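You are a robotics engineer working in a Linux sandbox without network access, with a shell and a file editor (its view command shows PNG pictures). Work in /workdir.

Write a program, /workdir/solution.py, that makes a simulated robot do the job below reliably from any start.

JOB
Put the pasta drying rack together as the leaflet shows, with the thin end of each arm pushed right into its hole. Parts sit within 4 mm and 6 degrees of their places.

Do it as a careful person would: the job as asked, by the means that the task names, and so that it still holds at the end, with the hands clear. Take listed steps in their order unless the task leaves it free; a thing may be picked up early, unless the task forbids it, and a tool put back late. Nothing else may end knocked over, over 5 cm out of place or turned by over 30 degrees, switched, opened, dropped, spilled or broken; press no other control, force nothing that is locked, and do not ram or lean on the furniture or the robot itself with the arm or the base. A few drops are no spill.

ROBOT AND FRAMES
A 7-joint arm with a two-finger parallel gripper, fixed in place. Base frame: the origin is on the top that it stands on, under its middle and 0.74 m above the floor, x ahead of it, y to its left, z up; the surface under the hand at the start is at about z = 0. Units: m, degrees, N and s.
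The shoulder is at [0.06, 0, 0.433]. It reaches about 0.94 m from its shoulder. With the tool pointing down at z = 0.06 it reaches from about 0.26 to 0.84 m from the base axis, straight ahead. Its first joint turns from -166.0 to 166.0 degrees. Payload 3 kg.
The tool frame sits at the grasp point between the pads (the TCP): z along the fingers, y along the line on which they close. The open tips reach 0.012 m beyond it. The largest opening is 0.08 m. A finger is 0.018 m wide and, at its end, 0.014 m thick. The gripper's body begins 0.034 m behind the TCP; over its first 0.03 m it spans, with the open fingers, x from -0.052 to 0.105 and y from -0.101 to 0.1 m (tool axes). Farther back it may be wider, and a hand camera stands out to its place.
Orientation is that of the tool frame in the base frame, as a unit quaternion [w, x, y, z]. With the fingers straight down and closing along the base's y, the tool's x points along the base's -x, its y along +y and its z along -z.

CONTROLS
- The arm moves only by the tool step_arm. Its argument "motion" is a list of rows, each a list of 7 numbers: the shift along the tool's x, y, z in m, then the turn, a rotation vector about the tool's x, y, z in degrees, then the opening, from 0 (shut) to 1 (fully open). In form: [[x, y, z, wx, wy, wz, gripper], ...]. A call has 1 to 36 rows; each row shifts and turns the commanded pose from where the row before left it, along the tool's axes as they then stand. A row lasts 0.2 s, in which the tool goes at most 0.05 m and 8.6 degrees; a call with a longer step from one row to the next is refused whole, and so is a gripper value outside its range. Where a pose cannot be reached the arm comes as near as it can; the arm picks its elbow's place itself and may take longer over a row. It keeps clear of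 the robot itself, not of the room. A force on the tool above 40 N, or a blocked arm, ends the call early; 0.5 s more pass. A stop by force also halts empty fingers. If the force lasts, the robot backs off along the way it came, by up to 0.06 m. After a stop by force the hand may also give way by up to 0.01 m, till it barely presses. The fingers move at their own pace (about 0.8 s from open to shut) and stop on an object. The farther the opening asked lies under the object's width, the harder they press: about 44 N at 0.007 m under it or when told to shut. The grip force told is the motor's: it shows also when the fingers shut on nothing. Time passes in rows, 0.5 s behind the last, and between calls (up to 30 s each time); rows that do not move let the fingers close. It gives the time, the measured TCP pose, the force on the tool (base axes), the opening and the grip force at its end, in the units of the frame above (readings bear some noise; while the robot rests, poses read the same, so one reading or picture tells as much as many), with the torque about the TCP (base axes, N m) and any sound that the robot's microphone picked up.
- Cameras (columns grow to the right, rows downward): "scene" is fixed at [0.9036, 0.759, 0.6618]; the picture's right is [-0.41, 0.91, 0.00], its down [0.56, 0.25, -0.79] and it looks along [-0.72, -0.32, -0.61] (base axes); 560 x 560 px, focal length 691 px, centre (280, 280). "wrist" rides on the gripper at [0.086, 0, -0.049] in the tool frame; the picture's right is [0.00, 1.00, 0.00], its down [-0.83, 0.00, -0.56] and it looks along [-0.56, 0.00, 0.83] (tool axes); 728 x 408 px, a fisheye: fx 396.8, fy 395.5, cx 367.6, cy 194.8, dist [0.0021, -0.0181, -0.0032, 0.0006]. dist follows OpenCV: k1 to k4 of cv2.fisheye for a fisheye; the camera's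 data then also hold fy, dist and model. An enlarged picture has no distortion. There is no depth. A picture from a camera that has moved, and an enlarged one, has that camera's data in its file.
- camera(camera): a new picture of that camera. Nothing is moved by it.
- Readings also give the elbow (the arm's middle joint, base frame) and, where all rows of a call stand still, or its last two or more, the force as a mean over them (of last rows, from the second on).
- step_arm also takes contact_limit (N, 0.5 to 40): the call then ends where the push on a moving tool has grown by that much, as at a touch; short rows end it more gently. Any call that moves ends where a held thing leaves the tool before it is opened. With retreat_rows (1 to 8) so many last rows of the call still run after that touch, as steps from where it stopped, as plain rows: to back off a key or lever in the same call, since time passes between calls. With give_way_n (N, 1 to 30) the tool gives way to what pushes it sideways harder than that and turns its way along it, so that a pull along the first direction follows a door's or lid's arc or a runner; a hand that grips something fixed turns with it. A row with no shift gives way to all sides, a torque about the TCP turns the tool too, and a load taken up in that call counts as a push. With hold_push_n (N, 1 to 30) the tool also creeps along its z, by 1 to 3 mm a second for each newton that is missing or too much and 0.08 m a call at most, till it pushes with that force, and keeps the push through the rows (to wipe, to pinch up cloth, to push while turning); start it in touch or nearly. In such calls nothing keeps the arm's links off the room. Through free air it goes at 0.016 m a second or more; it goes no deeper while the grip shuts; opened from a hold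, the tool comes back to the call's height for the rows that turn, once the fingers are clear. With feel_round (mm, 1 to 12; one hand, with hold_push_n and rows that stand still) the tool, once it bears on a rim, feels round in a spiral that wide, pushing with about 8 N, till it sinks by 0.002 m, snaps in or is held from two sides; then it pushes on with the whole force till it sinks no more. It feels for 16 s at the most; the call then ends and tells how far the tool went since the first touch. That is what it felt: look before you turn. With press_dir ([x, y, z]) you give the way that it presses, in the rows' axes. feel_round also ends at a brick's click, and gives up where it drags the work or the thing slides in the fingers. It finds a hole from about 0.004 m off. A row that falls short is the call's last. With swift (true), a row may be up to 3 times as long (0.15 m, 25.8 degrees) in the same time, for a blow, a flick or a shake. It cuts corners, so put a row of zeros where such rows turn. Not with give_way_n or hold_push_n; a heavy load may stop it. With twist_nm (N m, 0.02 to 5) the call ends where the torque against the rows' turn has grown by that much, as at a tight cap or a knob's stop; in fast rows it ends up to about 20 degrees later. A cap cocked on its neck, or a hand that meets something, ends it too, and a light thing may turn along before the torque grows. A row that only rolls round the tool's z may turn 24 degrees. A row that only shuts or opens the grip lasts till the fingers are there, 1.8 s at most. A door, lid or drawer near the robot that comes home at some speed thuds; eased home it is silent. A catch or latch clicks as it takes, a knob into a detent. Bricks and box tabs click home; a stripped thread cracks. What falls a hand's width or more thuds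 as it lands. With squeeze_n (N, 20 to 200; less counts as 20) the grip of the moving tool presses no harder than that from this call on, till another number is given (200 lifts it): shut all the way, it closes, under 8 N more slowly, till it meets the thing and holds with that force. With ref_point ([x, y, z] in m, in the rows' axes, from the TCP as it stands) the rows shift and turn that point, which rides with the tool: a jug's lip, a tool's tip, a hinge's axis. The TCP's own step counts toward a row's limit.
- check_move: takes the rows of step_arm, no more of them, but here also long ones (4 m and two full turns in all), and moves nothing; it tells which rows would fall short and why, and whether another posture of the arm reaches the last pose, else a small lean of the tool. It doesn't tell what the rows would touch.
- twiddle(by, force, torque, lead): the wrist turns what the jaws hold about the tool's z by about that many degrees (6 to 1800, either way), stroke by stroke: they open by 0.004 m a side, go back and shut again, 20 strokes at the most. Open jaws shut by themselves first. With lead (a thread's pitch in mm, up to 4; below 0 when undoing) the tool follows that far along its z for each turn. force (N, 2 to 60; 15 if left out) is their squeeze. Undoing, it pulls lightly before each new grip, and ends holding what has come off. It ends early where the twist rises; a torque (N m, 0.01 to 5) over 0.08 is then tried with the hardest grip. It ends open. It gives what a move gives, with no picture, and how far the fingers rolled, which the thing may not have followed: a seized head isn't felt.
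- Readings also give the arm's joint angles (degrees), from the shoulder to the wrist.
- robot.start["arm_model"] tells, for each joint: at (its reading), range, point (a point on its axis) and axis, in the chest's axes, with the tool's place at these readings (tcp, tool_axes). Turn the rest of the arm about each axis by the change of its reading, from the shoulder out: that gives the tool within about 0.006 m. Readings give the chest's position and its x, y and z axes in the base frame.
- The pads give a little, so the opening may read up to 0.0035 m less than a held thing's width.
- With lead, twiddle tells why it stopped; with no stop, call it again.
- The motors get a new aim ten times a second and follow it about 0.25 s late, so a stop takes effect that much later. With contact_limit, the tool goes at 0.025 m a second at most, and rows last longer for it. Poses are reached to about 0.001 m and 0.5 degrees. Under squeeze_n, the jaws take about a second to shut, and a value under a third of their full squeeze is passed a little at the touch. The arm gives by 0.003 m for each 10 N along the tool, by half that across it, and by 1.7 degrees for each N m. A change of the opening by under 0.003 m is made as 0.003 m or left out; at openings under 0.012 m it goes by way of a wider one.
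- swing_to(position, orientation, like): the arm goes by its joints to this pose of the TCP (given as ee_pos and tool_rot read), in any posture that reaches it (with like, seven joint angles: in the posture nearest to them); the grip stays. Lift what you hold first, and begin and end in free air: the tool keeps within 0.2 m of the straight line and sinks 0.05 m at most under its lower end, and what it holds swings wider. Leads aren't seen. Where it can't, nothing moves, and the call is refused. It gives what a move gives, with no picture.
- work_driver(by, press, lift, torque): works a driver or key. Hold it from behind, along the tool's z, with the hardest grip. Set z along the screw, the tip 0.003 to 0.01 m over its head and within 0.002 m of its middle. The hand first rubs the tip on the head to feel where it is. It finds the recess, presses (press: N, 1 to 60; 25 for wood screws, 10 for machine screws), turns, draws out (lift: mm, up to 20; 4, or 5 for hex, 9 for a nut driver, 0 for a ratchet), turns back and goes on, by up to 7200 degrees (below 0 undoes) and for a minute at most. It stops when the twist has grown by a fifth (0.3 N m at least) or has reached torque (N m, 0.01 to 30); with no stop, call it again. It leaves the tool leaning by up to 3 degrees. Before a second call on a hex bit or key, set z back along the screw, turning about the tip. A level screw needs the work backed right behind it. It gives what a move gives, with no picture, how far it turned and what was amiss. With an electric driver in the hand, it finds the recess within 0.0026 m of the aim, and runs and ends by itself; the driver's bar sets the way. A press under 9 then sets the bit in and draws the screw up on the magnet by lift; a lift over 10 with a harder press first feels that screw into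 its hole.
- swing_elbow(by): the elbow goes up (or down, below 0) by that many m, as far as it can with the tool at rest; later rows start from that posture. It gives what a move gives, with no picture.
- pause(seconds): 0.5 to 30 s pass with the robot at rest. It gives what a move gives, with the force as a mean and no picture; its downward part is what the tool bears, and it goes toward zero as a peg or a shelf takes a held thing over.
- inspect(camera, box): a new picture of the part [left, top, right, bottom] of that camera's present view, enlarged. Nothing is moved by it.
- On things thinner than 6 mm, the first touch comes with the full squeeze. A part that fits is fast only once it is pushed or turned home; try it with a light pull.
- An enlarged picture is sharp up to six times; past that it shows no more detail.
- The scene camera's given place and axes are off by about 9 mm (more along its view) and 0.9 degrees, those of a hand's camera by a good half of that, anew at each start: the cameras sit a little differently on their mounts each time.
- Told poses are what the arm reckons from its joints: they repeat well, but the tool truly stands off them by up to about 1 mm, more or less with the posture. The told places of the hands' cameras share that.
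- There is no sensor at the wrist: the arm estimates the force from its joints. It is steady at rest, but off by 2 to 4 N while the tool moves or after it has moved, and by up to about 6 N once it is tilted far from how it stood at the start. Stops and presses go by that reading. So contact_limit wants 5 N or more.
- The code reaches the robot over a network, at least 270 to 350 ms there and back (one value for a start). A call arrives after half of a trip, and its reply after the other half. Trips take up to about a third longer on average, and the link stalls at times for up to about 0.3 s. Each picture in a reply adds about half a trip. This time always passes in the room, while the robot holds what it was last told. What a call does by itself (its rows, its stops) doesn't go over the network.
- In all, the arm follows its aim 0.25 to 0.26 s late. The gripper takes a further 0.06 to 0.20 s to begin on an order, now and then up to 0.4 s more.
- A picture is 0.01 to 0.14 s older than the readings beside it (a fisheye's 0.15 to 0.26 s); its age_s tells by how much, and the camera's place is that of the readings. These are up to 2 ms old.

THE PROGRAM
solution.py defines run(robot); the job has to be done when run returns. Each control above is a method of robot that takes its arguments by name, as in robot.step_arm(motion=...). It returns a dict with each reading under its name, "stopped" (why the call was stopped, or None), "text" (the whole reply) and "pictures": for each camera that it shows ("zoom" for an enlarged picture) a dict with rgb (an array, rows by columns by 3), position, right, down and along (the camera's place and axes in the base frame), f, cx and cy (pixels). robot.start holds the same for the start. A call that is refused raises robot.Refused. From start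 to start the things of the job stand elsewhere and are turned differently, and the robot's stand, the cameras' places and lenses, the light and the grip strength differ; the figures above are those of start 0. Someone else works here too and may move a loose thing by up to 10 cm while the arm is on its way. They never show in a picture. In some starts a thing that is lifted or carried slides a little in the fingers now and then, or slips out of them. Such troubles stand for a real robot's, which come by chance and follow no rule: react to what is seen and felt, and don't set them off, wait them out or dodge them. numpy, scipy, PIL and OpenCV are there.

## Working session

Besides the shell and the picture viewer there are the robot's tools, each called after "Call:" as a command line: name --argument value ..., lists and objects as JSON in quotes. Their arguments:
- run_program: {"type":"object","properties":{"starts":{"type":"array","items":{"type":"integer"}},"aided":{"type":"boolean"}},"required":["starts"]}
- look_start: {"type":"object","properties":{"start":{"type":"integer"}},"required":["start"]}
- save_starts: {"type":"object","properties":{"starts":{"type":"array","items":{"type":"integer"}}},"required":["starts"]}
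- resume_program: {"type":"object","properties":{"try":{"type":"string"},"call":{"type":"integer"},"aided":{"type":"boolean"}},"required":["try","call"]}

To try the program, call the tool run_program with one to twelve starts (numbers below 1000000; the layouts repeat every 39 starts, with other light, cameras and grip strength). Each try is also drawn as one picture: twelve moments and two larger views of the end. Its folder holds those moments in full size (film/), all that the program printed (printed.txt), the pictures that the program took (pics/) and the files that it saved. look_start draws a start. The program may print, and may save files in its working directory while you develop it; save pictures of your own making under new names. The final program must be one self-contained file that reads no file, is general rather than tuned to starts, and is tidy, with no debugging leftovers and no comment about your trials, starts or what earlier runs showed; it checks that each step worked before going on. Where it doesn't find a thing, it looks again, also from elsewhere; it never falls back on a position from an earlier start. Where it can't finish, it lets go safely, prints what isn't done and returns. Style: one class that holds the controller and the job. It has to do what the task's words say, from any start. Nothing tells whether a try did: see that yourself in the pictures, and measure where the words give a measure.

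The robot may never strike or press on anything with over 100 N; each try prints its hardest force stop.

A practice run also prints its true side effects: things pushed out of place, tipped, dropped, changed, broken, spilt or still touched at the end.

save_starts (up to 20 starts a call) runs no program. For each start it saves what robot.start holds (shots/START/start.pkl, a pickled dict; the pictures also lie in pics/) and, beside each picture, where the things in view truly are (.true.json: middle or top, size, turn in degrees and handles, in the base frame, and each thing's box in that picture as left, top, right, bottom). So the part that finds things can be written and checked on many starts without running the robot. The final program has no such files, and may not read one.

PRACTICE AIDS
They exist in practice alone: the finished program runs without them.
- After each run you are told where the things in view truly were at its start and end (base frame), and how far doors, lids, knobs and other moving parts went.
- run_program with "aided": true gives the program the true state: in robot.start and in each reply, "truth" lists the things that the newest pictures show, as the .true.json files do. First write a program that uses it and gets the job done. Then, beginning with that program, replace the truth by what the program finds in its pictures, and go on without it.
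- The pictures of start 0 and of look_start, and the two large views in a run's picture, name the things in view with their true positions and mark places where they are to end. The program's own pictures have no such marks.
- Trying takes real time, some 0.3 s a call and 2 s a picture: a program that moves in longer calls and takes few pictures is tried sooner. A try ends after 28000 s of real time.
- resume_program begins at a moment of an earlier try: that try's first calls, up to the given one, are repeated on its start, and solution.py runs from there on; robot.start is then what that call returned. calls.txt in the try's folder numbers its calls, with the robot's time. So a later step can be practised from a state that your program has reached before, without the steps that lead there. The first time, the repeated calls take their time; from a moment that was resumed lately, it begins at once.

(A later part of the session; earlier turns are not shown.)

Call:
run_program --starts '[40,41,44,45,46,47,50,52,53,54,55,56]' --aided true

```text
start 40: the program ran to its end; ended at 476 s after 216 calls; force stops 0; side effects: none; picture: runs/023_start40/film.png
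truly, at the start (base frame, m): rack foot middle [0.533, 0.25, 0.029], turned -3.0 degrees; rack post middle [0.37, 0.412, 0.025], turned 84.0 degrees; rack head middle [0.654, 0.428, 0.036], turned -80.0 degrees; rack arm middle [0.389, 0.261, 0.029], turned -93.0 degrees; rack arm middle [0.344, 0.263, 0.029], turned -93.0 degrees; rack arm middle [0.299, 0.265, 0.029], turned -93.0 degrees; rack arm middle [0.254, 0.267, 0.029], turned -93.0 degrees; rack arm middle [0.678, 0.248, 0.029], turned -93.0 degrees; rack arm middle [0.723, 0.246, 0.029], turned -93.0 degrees; rack arm middle [0.768, 0.244, 0.029], turned -93.0 degrees; rack arm middle [0.813, 0.242, 0.029], turned -93.0 degrees
truly, at the end (base frame, m): rack foot middle [0.533, 0.25, 0.029], turned -3.0 degrees; rack post middle [0.533, 0.25, 0.136], turned 88.0 degrees; rack head middle [0.533, 0.249, 0.25], turned -92.0 degrees; rack arm middle [0.435, 0.254, 0.262], turned 177.0 degrees; rack arm middle [0.461, 0.183, 0.262], turned -138.0 degrees; rack arm middle [0.466, 0.321, 0.262], turned 133.0 degrees; rack arm middle [0.604, 0.316, 0.262], turned 43.0 degrees; rack arm middle [0.536, 0.348, 0.262], turned 88.0 degrees; rack arm middle [0.527, 0.152, 0.262], turned -94.0 degrees; rack arm middle [0.63, 0.246, 0.262], turned -2.0 degrees; rack arm middle [0.599, 0.177, 0.262], turned -47.0 degrees; drying rack board middle [0.535, 0.3, 0.014], turned -3.0 degrees
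The rack is put together.
refused [91] calls 215 time 475.1 cpu 59

start 41: the program ran to its end; ended at 651 s after 317 calls; force stops 0; side effects: none; picture: runs/023_start41/film.png
truly, at the start (base frame, m): rack foot middle [0.566, 0.203, 0.029], turned -1.0 degrees; rack post middle [0.4, 0.362, 0.025], turned 87.0 degrees; rack head middle [0.72, 0.366, 0.036], turned 145.0 degrees; rack arm middle [0.422, 0.211, 0.029], turned -91.0 degrees; rack arm middle [0.377, 0.212, 0.029], turned -91.0 degrees; rack arm middle [0.332, 0.213, 0.029], turned -91.0 degrees; rack arm middle [0.287, 0.214, 0.029], turned -91.0 degrees; rack arm middle [0.712, 0.205, 0.029], turned -91.0 degrees; rack arm middle [0.757, 0.204, 0.029], turned -91.0 degrees; rack arm middle [0.802, 0.203, 0.029], turned -91.0 degrees; rack arm middle [0.847, 0.202, 0.029], turned -91.0 degrees; drying rack leaflet middle [0.25, 0.53, 0.133], turned 0.0 degrees; drying rack board middle [0.567, 0.253, 0.014], turned -1.0 degrees
truly, at the end (base frame, m): rack foot middle [0.566, 0.203, 0.029], turned -1.0 degrees; rack post middle [0.567, 0.203, 0.136], turned 89.0 degrees; rack head middle [0.567, 0.203, 0.25], turned 179.0 degrees; rack arm middle [0.569, 0.301, 0.262], turned 89.0 degrees; rack arm middle [0.634, 0.132, 0.262], turned -46.0 degrees; rack arm middle [0.332, 0.213, 0.029], turned -91.0 degrees; rack arm middle [0.287, 0.214, 0.029], turned -91.0 degrees; rack arm middle [0.564, 0.105, 0.262], turned -92.0 degrees; rack arm middle [0.665, 0.201, 0.262], turned -1.0 degrees; rack arm middle [0.469, 0.206, 0.262], turned 178.0 degrees; rack arm middle [0.743, -0.011, 0.005], turned -91.0 degrees; drying rack board middle [0.567, 0.253, 0.014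], turned -1.0 degrees
[53] The arm slipped out of the fingers.
Not done: 3 of the 8 arms are not seen right in their holes.
refused [157, 157, 157] calls 314 time 650.9 cpu 85

start 44: the program ran to its end; ended at 690 s after 284 calls; force stops 0; side effects: none; picture: runs/023_start44/film.png
truly, at the start (base frame, m): rack foot middle [0.471, 0.195, 0.029], turned 4.0 degrees; rack post middle [0.291, 0.338, 0.025], turned 90.0 degrees; rack head middle [0.563, 0.379, 0.036], turned -47.0 degrees; rack arm middle [0.326, 0.19, 0.029], turned -86.0 degrees; rack arm middle [0.281, 0.187, 0.029], turned -86.0 degrees; rack arm middle [0.236, 0.184, 0.029], turned -86.0 degrees; rack arm middle [0.191, 0.181, 0.029], turned -86.0 degrees; rack arm middle [0.616, 0.209, 0.029], turned -86.0 degrees; rack arm middle [0.66, 0.212, 0.029], turned -86.0 degrees; rack arm middle [0.705, 0.215, 0.029], turned -86.0 degrees; rack arm middle [0.75, 0.218, 0.029], turned -86.0 degrees; drying rack board middle [0.467, 0.245, 0.014], turned 4.0 degrees
truly, at the end (base frame, m): rack foot middle [0.471, 0.195, 0.029], turned 4.0 degrees; rack post middle [0.471, 0.195, 0.136], turned -175.0 degrees; rack head middle [0.472, 0.195, 0.25], turned -85.0 degrees; rack arm middle [0.374, 0.184, 0.262], turned -174.0 degrees; rack arm middle [0.533, 0.271, 0.262], turned 52.0 degrees; rack arm middle [0.397, 0.258, 0.262], turned 140.0 degrees; rack arm middle [0.546, 0.13, 0.262], turned -41.0 degrees; rack arm middle [0.409, 0.12, 0.264], turned -130.0 degrees; rack arm middle [0.569, 0.204, 0.262], turned 5.0 degrees; rack arm middle [0.481, 0.097, 0.262], turned -85.0 degrees; rack arm middle [0.464, 0.292, 0.262], turned 95.0 degrees; drying rack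 board middle [0.468, 0.245, 0.014], turned 4.0 degrees
[160] The arm didn't stay in its hole.
The rack is put together.
refused [] calls 284 time 689.0 cpu 115

start 45: the program ran to its end; ended at 585 s after 256 calls; force stops 0; side effects: none; picture: runs/023_start45/film.png
truly, at the start (base frame, m): rack foot middle [0.247, 0.519, 0.029], turned 45.0 degrees; rack post middle [0.017, 0.509, 0.025], turned 129.0 degrees; rack head middle [0.168, 0.67, 0.036], turned -156.0 degrees; rack arm middle [0.141, 0.421, 0.029], turned -45.0 degrees; rack arm middle [0.109, 0.389, 0.029], turned -45.0 degrees; rack arm middle [0.077, 0.357, 0.029], turned -45.0 degrees; rack arm middle [0.045, 0.325, 0.029], turned -45.0 degrees; rack arm middle [0.347, 0.625, 0.029], turned -45.0 degrees; rack arm middle [0.379, 0.656, 0.029], turned -45.0 degrees; rack arm middle [0.411, 0.688, 0.029], turned -45.0 degrees; rack arm middle [0.443, 0.72, 0.029], turned -45.0 degrees; drying rack leaflet middle [-0.192, 0.551, 0.133], turned 44.0 degrees
truly, at the end (base frame, m): rack foot middle [0.247, 0.519, 0.029], turned 45.0 degrees; rack post middle [0.247, 0.519, 0.136], turned 135.0 degrees; rack head middle [0.248, 0.519, 0.25], turned -135.0 degrees; rack arm middle [0.178, 0.45, 0.262], turned -135.0 degrees; rack arm middle [0.317, 0.588, 0.262], turned 45.0 degrees; rack arm middle [0.249, 0.421, 0.262], turned -89.0 degrees; rack arm middle [0.15, 0.519, 0.262], turned 180.0 degrees; rack arm middle [0.317, 0.45, 0.262], turned -45.0 degrees; rack arm middle [0.178, 0.588, 0.262], turned 135.0 degrees; rack arm middle [0.346, 0.519, 0.262], turned 0.0 degrees; rack arm middle [0.248, 0.617, 0.262], turned 90.0 degrees; drying rack board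 middle [0.212, 0.554, 0.014], turned 45.0 degrees
[181] The arm slipped out of the fingers.
The rack is put together.
refused [] calls 256 time 584.0 cpu 94

start 46: the program ran to its end; ended at 619 s after 313 calls; force stops 0; side effects: none; picture: runs/023_start46/film.png
truly, at the start (base frame, m): rack foot middle [0.199, -0.514, 0.029], turned -86.0 degrees; rack post middle [0.364, -0.333, 0.025], turned -3.0 degrees; rack head middle [0.385, -0.503, 0.036], turned -84.0 degrees; rack arm middle [0.214, -0.359, 0.029], turned -180.0 degrees; rack arm middle [0.214, -0.314, 0.029], turned -180.0 degrees; rack arm middle [0.213, -0.269, 0.029], turned -180.0 degrees; rack arm middle [0.213, -0.224, 0.029], turned -180.0 degrees; rack arm middle [0.215, -0.649, 0.029], turned -180.0 degrees; rack arm middle [0.216, -0.694, 0.029], turned -180.0 degrees; rack arm middle [0.216, -0.739, 0.029], turned -180.0 degrees; rack arm middle [0.216, -0.784, 0.029], turned -180.0 degrees
truly, at the end (base frame, m): rack foot middle [0.198, -0.514, 0.029], turned -86.0 degrees; rack post middle [0.199, -0.514, 0.136], turned 4.0 degrees; rack head middle [0.198, -0.514, 0.25], turned -86.0 degrees; rack arm middle [0.214, -0.359, 0.029], turned -180.0 degrees; rack arm middle [0.214, -0.314, 0.029], turned -180.0 degrees; rack arm middle [0.213, -0.269, 0.029], turned -180.0 degrees; rack arm middle [0.213, -0.224, 0.029], turned -180.0 degrees; rack arm middle [0.215, -0.649, 0.029], turned -180.0 degrees; rack arm middle [0.296, -0.507, 0.262], turned 4.0 degrees; rack arm middle [0.216, -0.739, 0.029], turned -180.0 degrees; rack arm middle [0.216, -0.784, 0.029], turned -180.0 degrees; drying rack board middle [0.26, -0.503, 0.014], turned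 -90.0 degrees; drying rack leaflet middle [0.53, -0.3, 0.133], turned -90.0 degrees
[77] The arm didn't find its hole.
Not done: 8 of the 8 arms are not seen right in their holes.
refused [] calls 313 time 618.6 cpu 44

start 47: the program ran to its end; ended at 448 s after 213 calls; force stops 0; side effects: none; picture: runs/023_start47/film.png
truly, at the start (base frame, m): rack foot middle [0.54, 0.096, 0.029], turned 3.0 degrees; rack post middle [0.361, 0.241, 0.025], turned 87.0 degrees; rack head middle [0.561, 0.261, 0.036], turned -81.0 degrees; rack arm middle [0.396, 0.092, 0.029], turned -87.0 degrees; rack arm middle [0.351, 0.09, 0.029], turned -87.0 degrees; rack arm middle [0.306, 0.087, 0.029], turned -87.0 degrees; rack arm middle [0.261, 0.084, 0.029], turned -87.0 degrees; rack arm middle [0.685, 0.109, 0.029], turned -87.0 degrees; rack arm middle [0.73, 0.112, 0.029], turned -87.0 degrees; rack arm middle [0.775, 0.115, 0.029], turned -87.0 degrees; rack arm middle [0.82, 0.117, 0.029], turned -87.0 degrees; drying rack board middle [0.537, 0.146, 0.014], turned 3.0 degrees; drying rack leaflet middle [0.3, 0.43, 0.133], turned 0.0 degrees; green t-shirt middle [0.691, 0.433, 0.032], its own corners (two of the hem, then the upper outer ends) [[0.696, 0.354, 0.001], [0.687, 0.426, 0.001], [0.789, 0.482, 0.001], [0.614, 0.378, 0.001]], the middle of its top edge [0.713, 0.517, 0.005], 21% lying open
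truly, at the end (base frame, m): rack foot middle [0.54, 0.096, 0.029], turned 3.0 degrees; rack post middle [0.54, 0.096, 0.136], turned -177.0 degrees; rack head middle [0.54, 0.097, 0.25], turned -177.0 degrees; rack arm middle [0.396, 0.092, 0.029], turned -87.0 degrees; rack arm middle [0.351, 0.09, 0.029], turned -87.0 degrees; rack arm middle [0.306, 0.088, 0.029], turned -87.0 degrees; rack arm middle [0.261, 0.083, 0.029], turned -86.0 degrees; rack arm middle [0.372, -0.124, 0.005], turned -42.0 degrees; rack arm middle [0.73, 0.112, 0.029], turned -87.0 degrees; rack arm middle [0.775, 0.115, 0.029], turned -87.0 degrees; rack arm middle [0.616, -0.168, 0.005], turned -177.0 degrees; drying rack board middle [0.537, 0.146, 0.014], turned 3.0 degrees
Not done: 8 of the 8 arms are not seen right in their holes.
refused [] calls 213 time 447.5 cpu 62

start 50: the program ran to its end; ended at 888 s after 380 calls; force stops 0; side effects: none; picture: runs/023_start50/film.png
truly, at the start (base frame, m): rack foot middle [0.565, 0.221, 0.029], turned -139.0 degrees; rack post middle [0.795, 0.215, 0.025], turned -55.0 degrees; rack head middle [0.642, 0.05, 0.036], turned -60.0 degrees; rack arm middle [0.677, 0.312, 0.029], turned 131.0 degrees; rack arm middle [0.711, 0.341, 0.029], turned 131.0 degrees; rack arm middle [0.746, 0.37, 0.029], turned 131.0 degrees; rack arm middle [0.78, 0.4, 0.029], turned 131.0 degrees; rack arm middle [0.458, 0.122, 0.029], turned 131.0 degrees; rack arm middle [0.424, 0.093, 0.029], turned 131.0 degrees; rack arm middle [0.39, 0.063, 0.029], turned 131.0 degrees; rack arm middle [0.355, 0.034, 0.029], turned 131.0 degrees; drying rack board middle [0.597, 0.183, 0.014], turned -139.0 degrees; green t-shirt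 middle [0.666, -0.158, 0.032], its own corners (two of the hem, then the upper outer ends) [[0.607, -0.106, 0.001], [0.664, -0.151, 0.001], [0.632, -0.263, 0.001], [0.682, -0.065, 0.001]], the middle of its top edge [0.71, -0.233, 0.005], 21% lying open; drying rack leaflet middle [0.94, 0.12, 0.133], turned -135.0 degrees
truly, at the end (base frame, m): rack foot middle [0.564, 0.221, 0.029], turned -139.0 degrees; rack post middle [0.565, 0.221, 0.136], turned 131.0 degrees; rack head middle [0.564, 0.221, 0.25], turned -48.0 degrees; rack arm middle [0.501, 0.295, 0.262], turned 130.0 degrees; rack arm middle [0.63, 0.149, 0.262], turned -48.0 degrees; rack arm middle [0.571, 0.319, 0.262], turned 86.0 degrees; rack arm middle [0.559, 0.124, 0.262], turned -93.0 degrees; rack arm middle [0.638, 0.285, 0.262], turned 41.0 degrees; rack arm middle [0.467, 0.229, 0.262], turned 176.0 degrees; rack arm middle [0.492, 0.155, 0.262], turned -137.0 degrees; rack arm middle [0.662, 0.214, 0.262], turned -5.0 degrees; drying rack board middle [0.597, 0.183, 0.014], turned -139.0 degrees
[205] The arm didn't find its hole.
[235] The arm didn't find its hole.
The rack is put together.
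refused [187] calls 379 time 886.9 cpu 119

start 52: the program ran to its end; ended at 448 s after 210 calls; force stops 0; side effects: none; picture: runs/023_start52/film.png
truly, at the start (base frame, m): rack foot middle [0.146, -0.491, 0.029], turned -89.0 degrees; rack post middle [0.299, -0.32, 0.025], turned -5.0 degrees; rack head middle [0.306, -0.547, 0.036], turned 117.0 degrees; rack arm middle [0.149, -0.347, 0.029], turned -179.0 degrees; rack arm middle [0.149, -0.302, 0.029], turned -179.0 degrees; rack arm middle [0.149, -0.257, 0.029], turned -179.0 degrees; rack arm middle [0.148, -0.212, 0.029], turned -179.0 degrees; rack arm middle [0.152, -0.637, 0.029], turned -179.0 degrees; rack arm middle [0.153, -0.682, 0.029], turned -179.0 degrees; rack arm middle [0.153, -0.727, 0.029], turned -179.0 degrees; rack arm middle [0.154, -0.772, 0.029], turned -179.0 degrees; drying rack leaflet middle [0.482, -0.234, 0.133], turned -90.0 degrees; drying rack board middle [0.196, -0.491, 0.014], turned -89.0 degrees; green t-shirt middle [0.483, -0.641, 0.032], its own corners (two of the hem, then the upper outer ends) [[0.404, -0.645, 0.001], [0.476, -0.637, 0.001], [0.532, -0.739, 0.001], [0.428, -0.564, 0.001]], the middle of its top edge [0.567, -0.663, 0.005], 21% lying open
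truly, at the end (base frame, m): rack foot middle [0.146, -0.492, 0.029], turned -89.0 degrees; rack post middle [0.146, -0.492, 0.136], turned 91.0 degrees; rack head middle [0.147, -0.492, 0.25], turned 91.0 degrees; rack arm middle [0.15, -0.347, 0.029], turned -179.0 degrees; rack arm middle [0.149, -0.302, 0.029], turned -179.0 degrees; rack arm middle [0.149, -0.257, 0.029], turned -179.0 degrees; rack arm middle [0.147, -0.215, 0.031], turned 176.0 degrees; rack arm middle [-0.123, -0.552, 0.005], turned 90.0 degrees; rack arm middle [0.153, -0.682, 0.029], turned -179.0 degrees; rack arm middle [0.153, -0.727, 0.029], turned -179.0 degrees; rack arm middle [-0.064, -0.313, 0.005], turned -134.0 degrees; drying rack board middle [0.196, -0.491, 0.014], turned -89.0 degrees
[146] The arm slipped out of the fingers.
Not done: 8 of the 8 arms are not seen right in their holes.
refused [] calls 210 time 447.7 cpu 76

start 53: the program ran to its end; ended at 823 s after 359 calls; force stops 0; side effects: none; picture: runs/023_start53/film.png
truly, at the start (base frame, m): rack foot middle [0.242, 0.535, 0.029], turned -87.0 degrees; rack post middle [0.389, 0.712, 0.025], turned 2.0 degrees; rack head middle [0.4, 0.372, 0.036], turned -75.0 degrees; rack arm middle [0.24, 0.679, 0.029], turned -177.0 degrees; rack arm middle [0.238, 0.724, 0.029], turned -177.0 degrees; rack arm middle [0.236, 0.769, 0.029], turned -177.0 degrees; rack arm middle [0.234, 0.814, 0.029], turned -177.0 degrees; rack arm middle [0.254, 0.39, 0.029], turned -177.0 degrees; rack arm middle [0.256, 0.345, 0.029], turned -177.0 degrees; rack arm middle [0.258, 0.3, 0.029], turned -177.0 degrees; rack arm middle [0.26, 0.255, 0.029], turned -177.0 degrees; drying rack board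 middle [0.292, 0.537, 0.014], turned -87.0 degrees
truly, at the end (base frame, m): rack foot middle [0.242, 0.535, 0.029], turned -87.0 degrees; rack post middle [0.242, 0.535, 0.136], turned -177.0 degrees; rack head middle [0.242, 0.535, 0.25], turned -87.0 degrees; rack arm middle [0.339, 0.54, 0.262], turned 3.0 degrees; rack arm middle [0.239, 0.633, 0.262], turned 91.0 degrees; rack arm middle [0.314, 0.469, 0.262], turned -42.0 degrees; rack arm middle [0.176, 0.463, 0.262], turned -133.0 degrees; rack arm middle [0.144, 0.532, 0.262], turned -178.0 degrees; rack arm middle [0.307, 0.608, 0.262], turned 48.0 degrees; rack arm middle [0.245, 0.437, 0.262], turned -89.0 degrees; rack arm middle [0.169, 0.601, 0.262], turned 138.0 degrees; drying rack board middle [0.292, 0.537, 0.014], turned -87.0 degrees
[154] The arm slipped out of the fingers.
[213] The arm slipped out of the fingers.
[242] The arm slipped out of the fingers.
[263] The arm slipped out of the fingers.
[323] The arm isn't where it was.
The rack is put together.
refused [] calls 359 time 821.9 cpu 134

start 54: the program ran to its end; ended at 435 s after 207 calls; force stops 0; side effects: none; picture: runs/023_start54/film.png
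truly, at the start (base frame, m): rack foot middle [0.453, 0.195, 0.029], turned -2.0 degrees; rack post middle [0.288, 0.355, 0.025], turned 88.0 degrees; rack head middle [0.631, 0.37, 0.036], turned 146.0 degrees; rack arm middle [0.309, 0.204, 0.029], turned -92.0 degrees; rack arm middle [0.264, 0.206, 0.029], turned -92.0 degrees; rack arm middle [0.219, 0.207, 0.029], turned -92.0 degrees; rack arm middle [0.174, 0.209, 0.029], turned -92.0 degrees; rack arm middle [0.598, 0.195, 0.029], turned -92.0 degrees; rack arm middle [0.643, 0.193, 0.029], turned -92.0 degrees; rack arm middle [0.688, 0.192, 0.029], turned -92.0 degrees; rack arm middle [0.733, 0.19, 0.029], turned -92.0 degrees; drying rack leaflet middle [0.25, 0.53, 0.133], turned 0.0 degrees; drying rack board middle [0.454, 0.245, 0.014], turned -2.0 degrees
truly, at the end (base frame, m): rack foot middle [0.453, 0.195, 0.029], turned -2.0 degrees; rack post middle [0.453, 0.194, 0.136], turned -92.0 degrees; rack head middle [0.453, 0.194, 0.25], turned 178.0 degrees; rack arm middle [0.309, 0.204, 0.029], turned -92.0 degrees; rack arm middle [0.687, -0.022, 0.005], turned -47.0 degrees; rack arm middle [0.219, 0.208, 0.029], turned -92.0 degrees; rack arm middle [0.566, -0.07, 0.005], turned -3.0 degrees; rack arm middle [0.598, 0.195, 0.029], turned -92.0 degrees; rack arm middle [0.643, 0.193, 0.029], turned -92.0 degrees; rack arm middle [0.688, 0.192, 0.029], turned -92.0 degrees; rack arm middle [0.733, 0.19, 0.029], turned -92.0 degrees; drying rack board middle [0.455, 0.245, 0.014], turned -2.0 degrees
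Not done: 8 of the 8 arms are not seen right in their holes.
refused [17, 17, 17, 17, 17] calls 202 time 434.5 cpu 83

start 55: the program ran to its end; ended at 729 s after 311 calls; force stops 0; side effects: none; picture: runs/023_start55/film.png
truly, at the start (base frame, m): rack foot middle [0.472, -0.183, 0.029], turned -44.0 degrees; rack post middle [0.46, 0.046, 0.025], turned 40.0 degrees; rack head middle [0.639, -0.103, 0.036], turned 104.0 degrees; rack arm middle [0.373, -0.079, 0.029], turned -134.0 degrees; rack arm middle [0.341, -0.047, 0.029], turned -134.0 degrees; rack arm middle [0.309, -0.016, 0.029], turned -134.0 degrees; rack arm middle [0.276, 0.016, 0.029], turned -134.0 degrees; rack arm middle [0.58, -0.282, 0.029], turned -134.0 degrees; rack arm middle [0.612, -0.313, 0.029], turned -134.0 degrees; rack arm middle [0.644, -0.345, 0.029], turned -134.0 degrees; rack arm middle [0.676, -0.376, 0.029], turned -134.0 degrees; drying rack leaflet middle [0.551, 0.198, 0.133], turned -45.0 degrees; drying rack board middle [0.507, -0.148, 0.014], turned -44.0 degrees
truly, at the end (base frame, m): rack foot middle [0.473, -0.184, 0.029], turned -44.0 degrees; rack post middle [0.473, -0.183, 0.136], turned 136.0 degrees; rack head middle [0.472, -0.184, 0.25], turned 46.0 degrees; rack arm middle [0.403, -0.115, 0.262], turned 135.0 degrees; rack arm middle [0.57, -0.183, 0.262], turned 0.0 degrees; rack arm middle [0.375, -0.185, 0.262], turned -179.0 degrees; rack arm middle [0.473, -0.282, 0.262], turned -90.0 degrees; rack arm middle [0.472, -0.086, 0.262], turned 90.0 degrees; rack arm middle [0.541, -0.114, 0.262], turned 45.0 degrees; rack arm middle [0.542, -0.252, 0.262], turned -45.0 degrees; rack arm middle [0.405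, -0.254, 0.262], turned -134.0 degrees; drying rack board middle [0.508, -0.148, 0.014], turned -44.0 degrees
[12] The post isn't where it was.
[167] The arm didn't find its hole.
The rack is put together.
refused [] calls 311 time 728.3 cpu 110

start 56: the program ran to its end; ended at 615 s after 284 calls; force stops 0; side effects: none; picture: runs/023_start56/film.png
truly, at the start (base frame, m): rack foot middle [0.577, 0.235, 0.029], turned 1.0 degrees; rack post middle [0.405, 0.387, 0.025], turned 86.0 degrees; rack head middle [0.624, 0.389, 0.036], turned -34.0 degrees; rack arm middle [0.433, 0.238, 0.029], turned -89.0 degrees; rack arm middle [0.388, 0.237, 0.029], turned -89.0 degrees; rack arm middle [0.343, 0.236, 0.029], turned -89.0 degrees; rack arm middle [0.298, 0.235, 0.029], turned -89.0 degrees; rack arm middle [0.723, 0.243, 0.029], turned -89.0 degrees; rack arm middle [0.768, 0.244, 0.029], turned -89.0 degrees; rack arm middle [0.813, 0.244, 0.029], turned -89.0 degrees; rack arm middle [0.858, 0.245, 0.029], turned -89.0 degrees; drying rack leaflet middle [0.309, 0.565, 0.133], turned -2.0 degrees; drying rack board middle [0.576, 0.285, 0.014], turned 1.0 degrees
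truly, at the end (base frame, m): rack foot middle [0.577, 0.235, 0.029], turned 1.0 degrees; rack post middle [0.577, 0.235, 0.136], turned 91.0 degrees; rack head middle [0.577, 0.235, 0.25], turned -89.0 degrees; rack arm middle [0.574, 0.333, 0.262], turned 92.0 degrees; rack arm middle [0.649, 0.168, 0.262], turned -43.0 degrees; rack arm middle [0.511, 0.163, 0.262], turned -132.0 degrees; rack arm middle [0.645, 0.306, 0.262], turned 46.0 degrees; rack arm middle [0.506, 0.302, 0.262], turned 137.0 degrees; rack arm middle [0.479, 0.234, 0.262], turned -180.0 degrees; rack arm middle [0.58, 0.137, 0.262], turned -88.0 degrees; rack arm middle [0.675, 0.239, 0.262], turned 3.0 degrees; drying rack board middle [0.577, 0.285, 0.014], turned 1.0 degrees
[127] It isn't clear how the arm sits in the fingers.
[141] It isn't clear how the arm sits in the fingers.
[260] The arm didn't stay in its hole.
The rack is put together.
refused [] calls 284 time 614.7 cpu 69
```

```bash
cd /workdir; f(){ grep -v "arm [0-7] out\|measure_head\|take_stock arm" runs/023_start$1/trace.txt | sed -n "$2" | cut -c1-${3:-150}; }; echo == 47; f 47 '24,50p'; echo == 54; f 54 '24,44p'; echo == 46; f 46 '24,62p'; grep -h REFUSED runs/023*/trace.txt | sort | uniq -c | cut -c1-330
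```

```text
== 47
[45 100s p11]    stop stopped in row 10: the force on the tool changed by as much as was ask z 281.2 F [-0.5, -0.2, 1.9] w 0.0577 
[49 105s p12]    fit measure_load head 0.96 [ 0.  -0.   0.1 -0.  -0.  -0. ]
[49 105s p12]    fit measure_post post 0.89 [ 0.1 -0.4  0.1 -0.  -0.  -0.3]
[49 105s p12] press_on
[51 113s p12]    stop stopped in row 22: the force on the tool changed by as much as was ask z 257.2 F [-1.3, -0.4, 0.6] w 0.0577 
[54 117s p12] check_rack
[56 119s p13]    plan [ 0.24 -0.05]>2 [ 0.19 -0.05]>0 [-0.19 -0.04]>6 [-0.14 -0.04]>4 [ 0.14 -0.05]>1* [ 0.28 -0.05]>3* [-0.23 -0.04]>5* [-0.28 -0.04]
[56 119s p13] take_hold arm
[60 129s p14]    fit look_closely arm 0.92 [ 0.  -0.1 -0.1  0.3  0.   0. ]
[60 129s p14]    fit look_closely arm 0.92 [ 0.  0.  0. -0.  0. -0.]
[63 136s p14]    held True 0.0086 [83.  0. 25.  0. 80.  0.] [ 0.14 -0.04  0.03]
[64 138s p14] set_aside
[67 143s p15]    fit measure_load arm 0.96 [-0.6  0.2  0.1 -0.   0.3 -0. ]
[71 151s p15]    plan [ 0.24 -0.05]>2 [-0.19 -0.04]>6 [ 0.19 -0.05]>0 [-0.14 -0.04]>4 [-0.23 -0.04]>1 [-0.28 -0.04]>7 [-0.18 -0.26]>3 [ 0.28 -0.05]>5*
[71 151s p15] take_hold arm
[74 158s p16]    fit look_closely arm 0.91 [ 0.  -0.2  0.7  0.2  0.  -0. ]
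[74 158s p16]    fit look_closely arm 0.91 [ 0.  -0.   0.1  0.   0.   0. ]
[77 166s p16]    held True 0.0086 [84.  0. 24.  0. 80.  0.] [ 0.28 -0.05  0.03]
[78 168s p16] set_aside
[81 176s p17]    fit measure_load arm 0.97 [-0.4  0.2 -0.9 -0.   0.5 -0. ]
[85 184s p17]    plan [ 0.24 -0.05]>2 [ 0.19 -0.05]>0 [-0.19 -0.04]>6 [-0.14 -0.04]>4 [-0.23 -0.04]>7* [-0.18 -0.26]>1 [-0.28 -0.04]>5* [ 0.06 -0.32]>
[85 184s p17] take_hold arm
[89 196s p18]    fit look_closely arm 0.93 [-0.  -0.7  0.3  0.2  0.   0. ]
[89 196s p18]    fit look_closely arm 0.93 [-0. -0.  0. -0.  0.  0.]
[92 204s p18]    held True 0.0086 [ -83.    0.   -4.  138.    0. -116.] [-0.23 -0.04  0.03]
[93 206s p18] set_aside
[95 207s p19]    fit measure_load arm 0.95 [ 0.2 -0.1 -0.  -0.   0.2  0. ]
== 54
[47 102s p11] check_rack
[49 104s p12]    plan [-0.14 -0.04]>4 [ 0.24 -0.04]>6 [ 0.19 -0.05]>2 [ 0.15 -0.04]>0 [-0.19 -0.04]>1* [-0.28 -0.05]>5* [ 0.28 -0.05]>3 [-0.23 -0.05]>
[49 104s p12] take_hold arm
[52 112s p13]    fit look_closely arm 0.94 [-0.  -0.1 -0.9 -0.   0.  -0. ]
[52 112s p13]    fit look_closely arm 0.94 [-0. -0. -0.  0.  0. -0.]
[55 120s p13]    held True 0.0089 [-59.   0. -21. 154.   0. -93.] [-0.19 -0.04  0.03]
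[56 122s p13] set_aside
[60 139s p14]    fit measure_load arm 0.98 [-1.7 -0.4  0.   0.1  0.1  0. ]
[64 148s p14]    plan [-0.14 -0.04]>4 [ 0.24 -0.04]>2 [ 0.19 -0.05]>6 [ 0.15 -0.04]>0 [-0.28 -0.05]>5* [ 0.28 -0.05]>3 [-0.23 -0.05]>7* [ 0.24 -0.26]>
[64 148s p14] take_hold arm
[68 158s p15]    fit look_closely arm 0.93 [ 0.   0.3 -0.8  0.  -0.  -0. ]
[68 158s p15]    fit look_closely arm 0.93 [ 0. -0. -0.  0. -0.  0.]
[71 166s p15]    held True 0.0087 [-21.   0.  -1. 154.   0. -93.] [-0.28 -0.04  0.03]
[72 168s p15] set_aside
[76 178s p16]    fit measure_load arm 0.94 [-0.8 -0.2  0.  -0.2  0.4 -0. ]
[78 182s p16]    stop stopped in row 8: the force on the tool changed by as much as was aske z 18.5 F [0.9, -1.2, 2.6] w 0.0087 
[80 185s p16]    plan [-0.14 -0.04]>2 [ 0.24 -0.04]>4 [ 0.19 -0.05]>6 [ 0.15 -0.04]>0 [-0.23 -0.05]>5* [ 0.28 -0.05]>1 [ 0.24 -0.26]>3 [ 0.12 -0.32]>7
[80 185s p16] take_hold arm
[83 205s p17]    fit look_closely arm 0.95 [ 0.   0.3 -1.2 -0.2  0.  -0. ]
[83 205s p17]    fit look_closely arm 0.95 [ 0. -0. -0.  0.  0. -0.]
[86 213s p17]    held True 0.0089 [-22.   0.  -1. 154.   0. -93.] [-0.23 -0.04  0.03]
== 46
[45 92s p12]    fit measure_post post 0.94 [-0.2  0.6  0.1  0.1  0.  -0. ]
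[45 92s p12] press_on
[47 99s p12]    stop stopped in row 22: the force on the tool changed by as much as was ask z 256.4 F [0.0, 1.2, 1.8] w 0.0578 
[50 104s p12] check_rack
[52 106s p13]    plan [ 0.19 -0.04]>2 [ 0.24 -0.04]>4 [ 0.28 -0.04]>6 [ 0.15 -0.04]>0 [-0.14 -0.04]>1 [-0.28 -0.04]>5 [-0.23 -0.05]>7 [-0.19 -0.04]>3
[52 106s p13] take_hold arm
[56 117s p14]    fit look_closely arm 0.95 [ 0.   0.3  0.  -0.  -0.   0. ]
[56 117s p14]    fit look_closely arm 0.95 [ 0. -0. -0.  0. -0. -0.]
[59 125s p14]    held True 0.009 [58.  0. 36.  0. 60.  0.] [ 0.19 -0.04  0.03]
[60 127s p14] mount_arm
[62 132s p14] enter 2 0
[63 132s p15]    fit measure_load arm 0.99 [ 0.4  0.2 -0.3 -0.2  0.5  0. ]
[67 145s p16]    entered False
[67 145s p16] enter 2 0
[68 145s p17]    fit measure_load arm 0.99 [ 2.8 -0.2 -0.   0.1  3.5  0. ]
[72 157s p18]    entered False
[72 157s p18] enter 2 0
[73 157s p19]    fit measure_load arm 0.98 [ 0.1 -0.  -0.  -0.   0.2  0. ]
[77 170s p20]    entered False
[77 170s p20] SETBACK The arm didn't find its hole.
[77 170s p20] take_stock
[84 179s p23] check_rack
[87 183s p24]    stock ['foot', 'post', 'head'] 7 fixed {'post', 'head'} set() mount [ 4.4 -3.3  3.7 -0.2  0.1  0.6]
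[87 183s p24] mount_arm
[88 187s p24] enter 2 0
[89 187s p25]    fit measure_load arm 0.99 [-0.1  0.  -0.1 -0.  -0.1 -0. ]
[92 194s p26]    entered True
[92 194s p26] push_home 2
[96 203s p27] push_again 2
[96 203s p27] take_hold arm
[98 205s p28]    fit look_closely arm 0.90 [-0.7 -0.2  0.2  0.1  0.9 -0. ]
[101 213s p28]    held True 0.0088 [63.  0. 24.  0. 72.  0.] [0.   0.04 0.26]
[101 213s p28] push_home 2
[105 220s p29] push_again 2
[105 220s p29] take_hold arm
[107 223s p30]    fit look_closely arm 0.90 [-0.6  0.   0.   0.4  0.7  0. ]
[110 230s p30]    held True 0.0088 [63.  0. 23.  0. 72.  0.] [0.   0.04 0.26]
[110 230s p30] push_home 2
[114 238s p31] push_again 2
      3 REFUSED 157 it found no way there; nothing moved
      5 REFUSED 17 it found no way there; nothing moved
      1 REFUSED 187 it found no way there; nothing moved
      1 REFUSED 91 it found no way there; nothing moved
```

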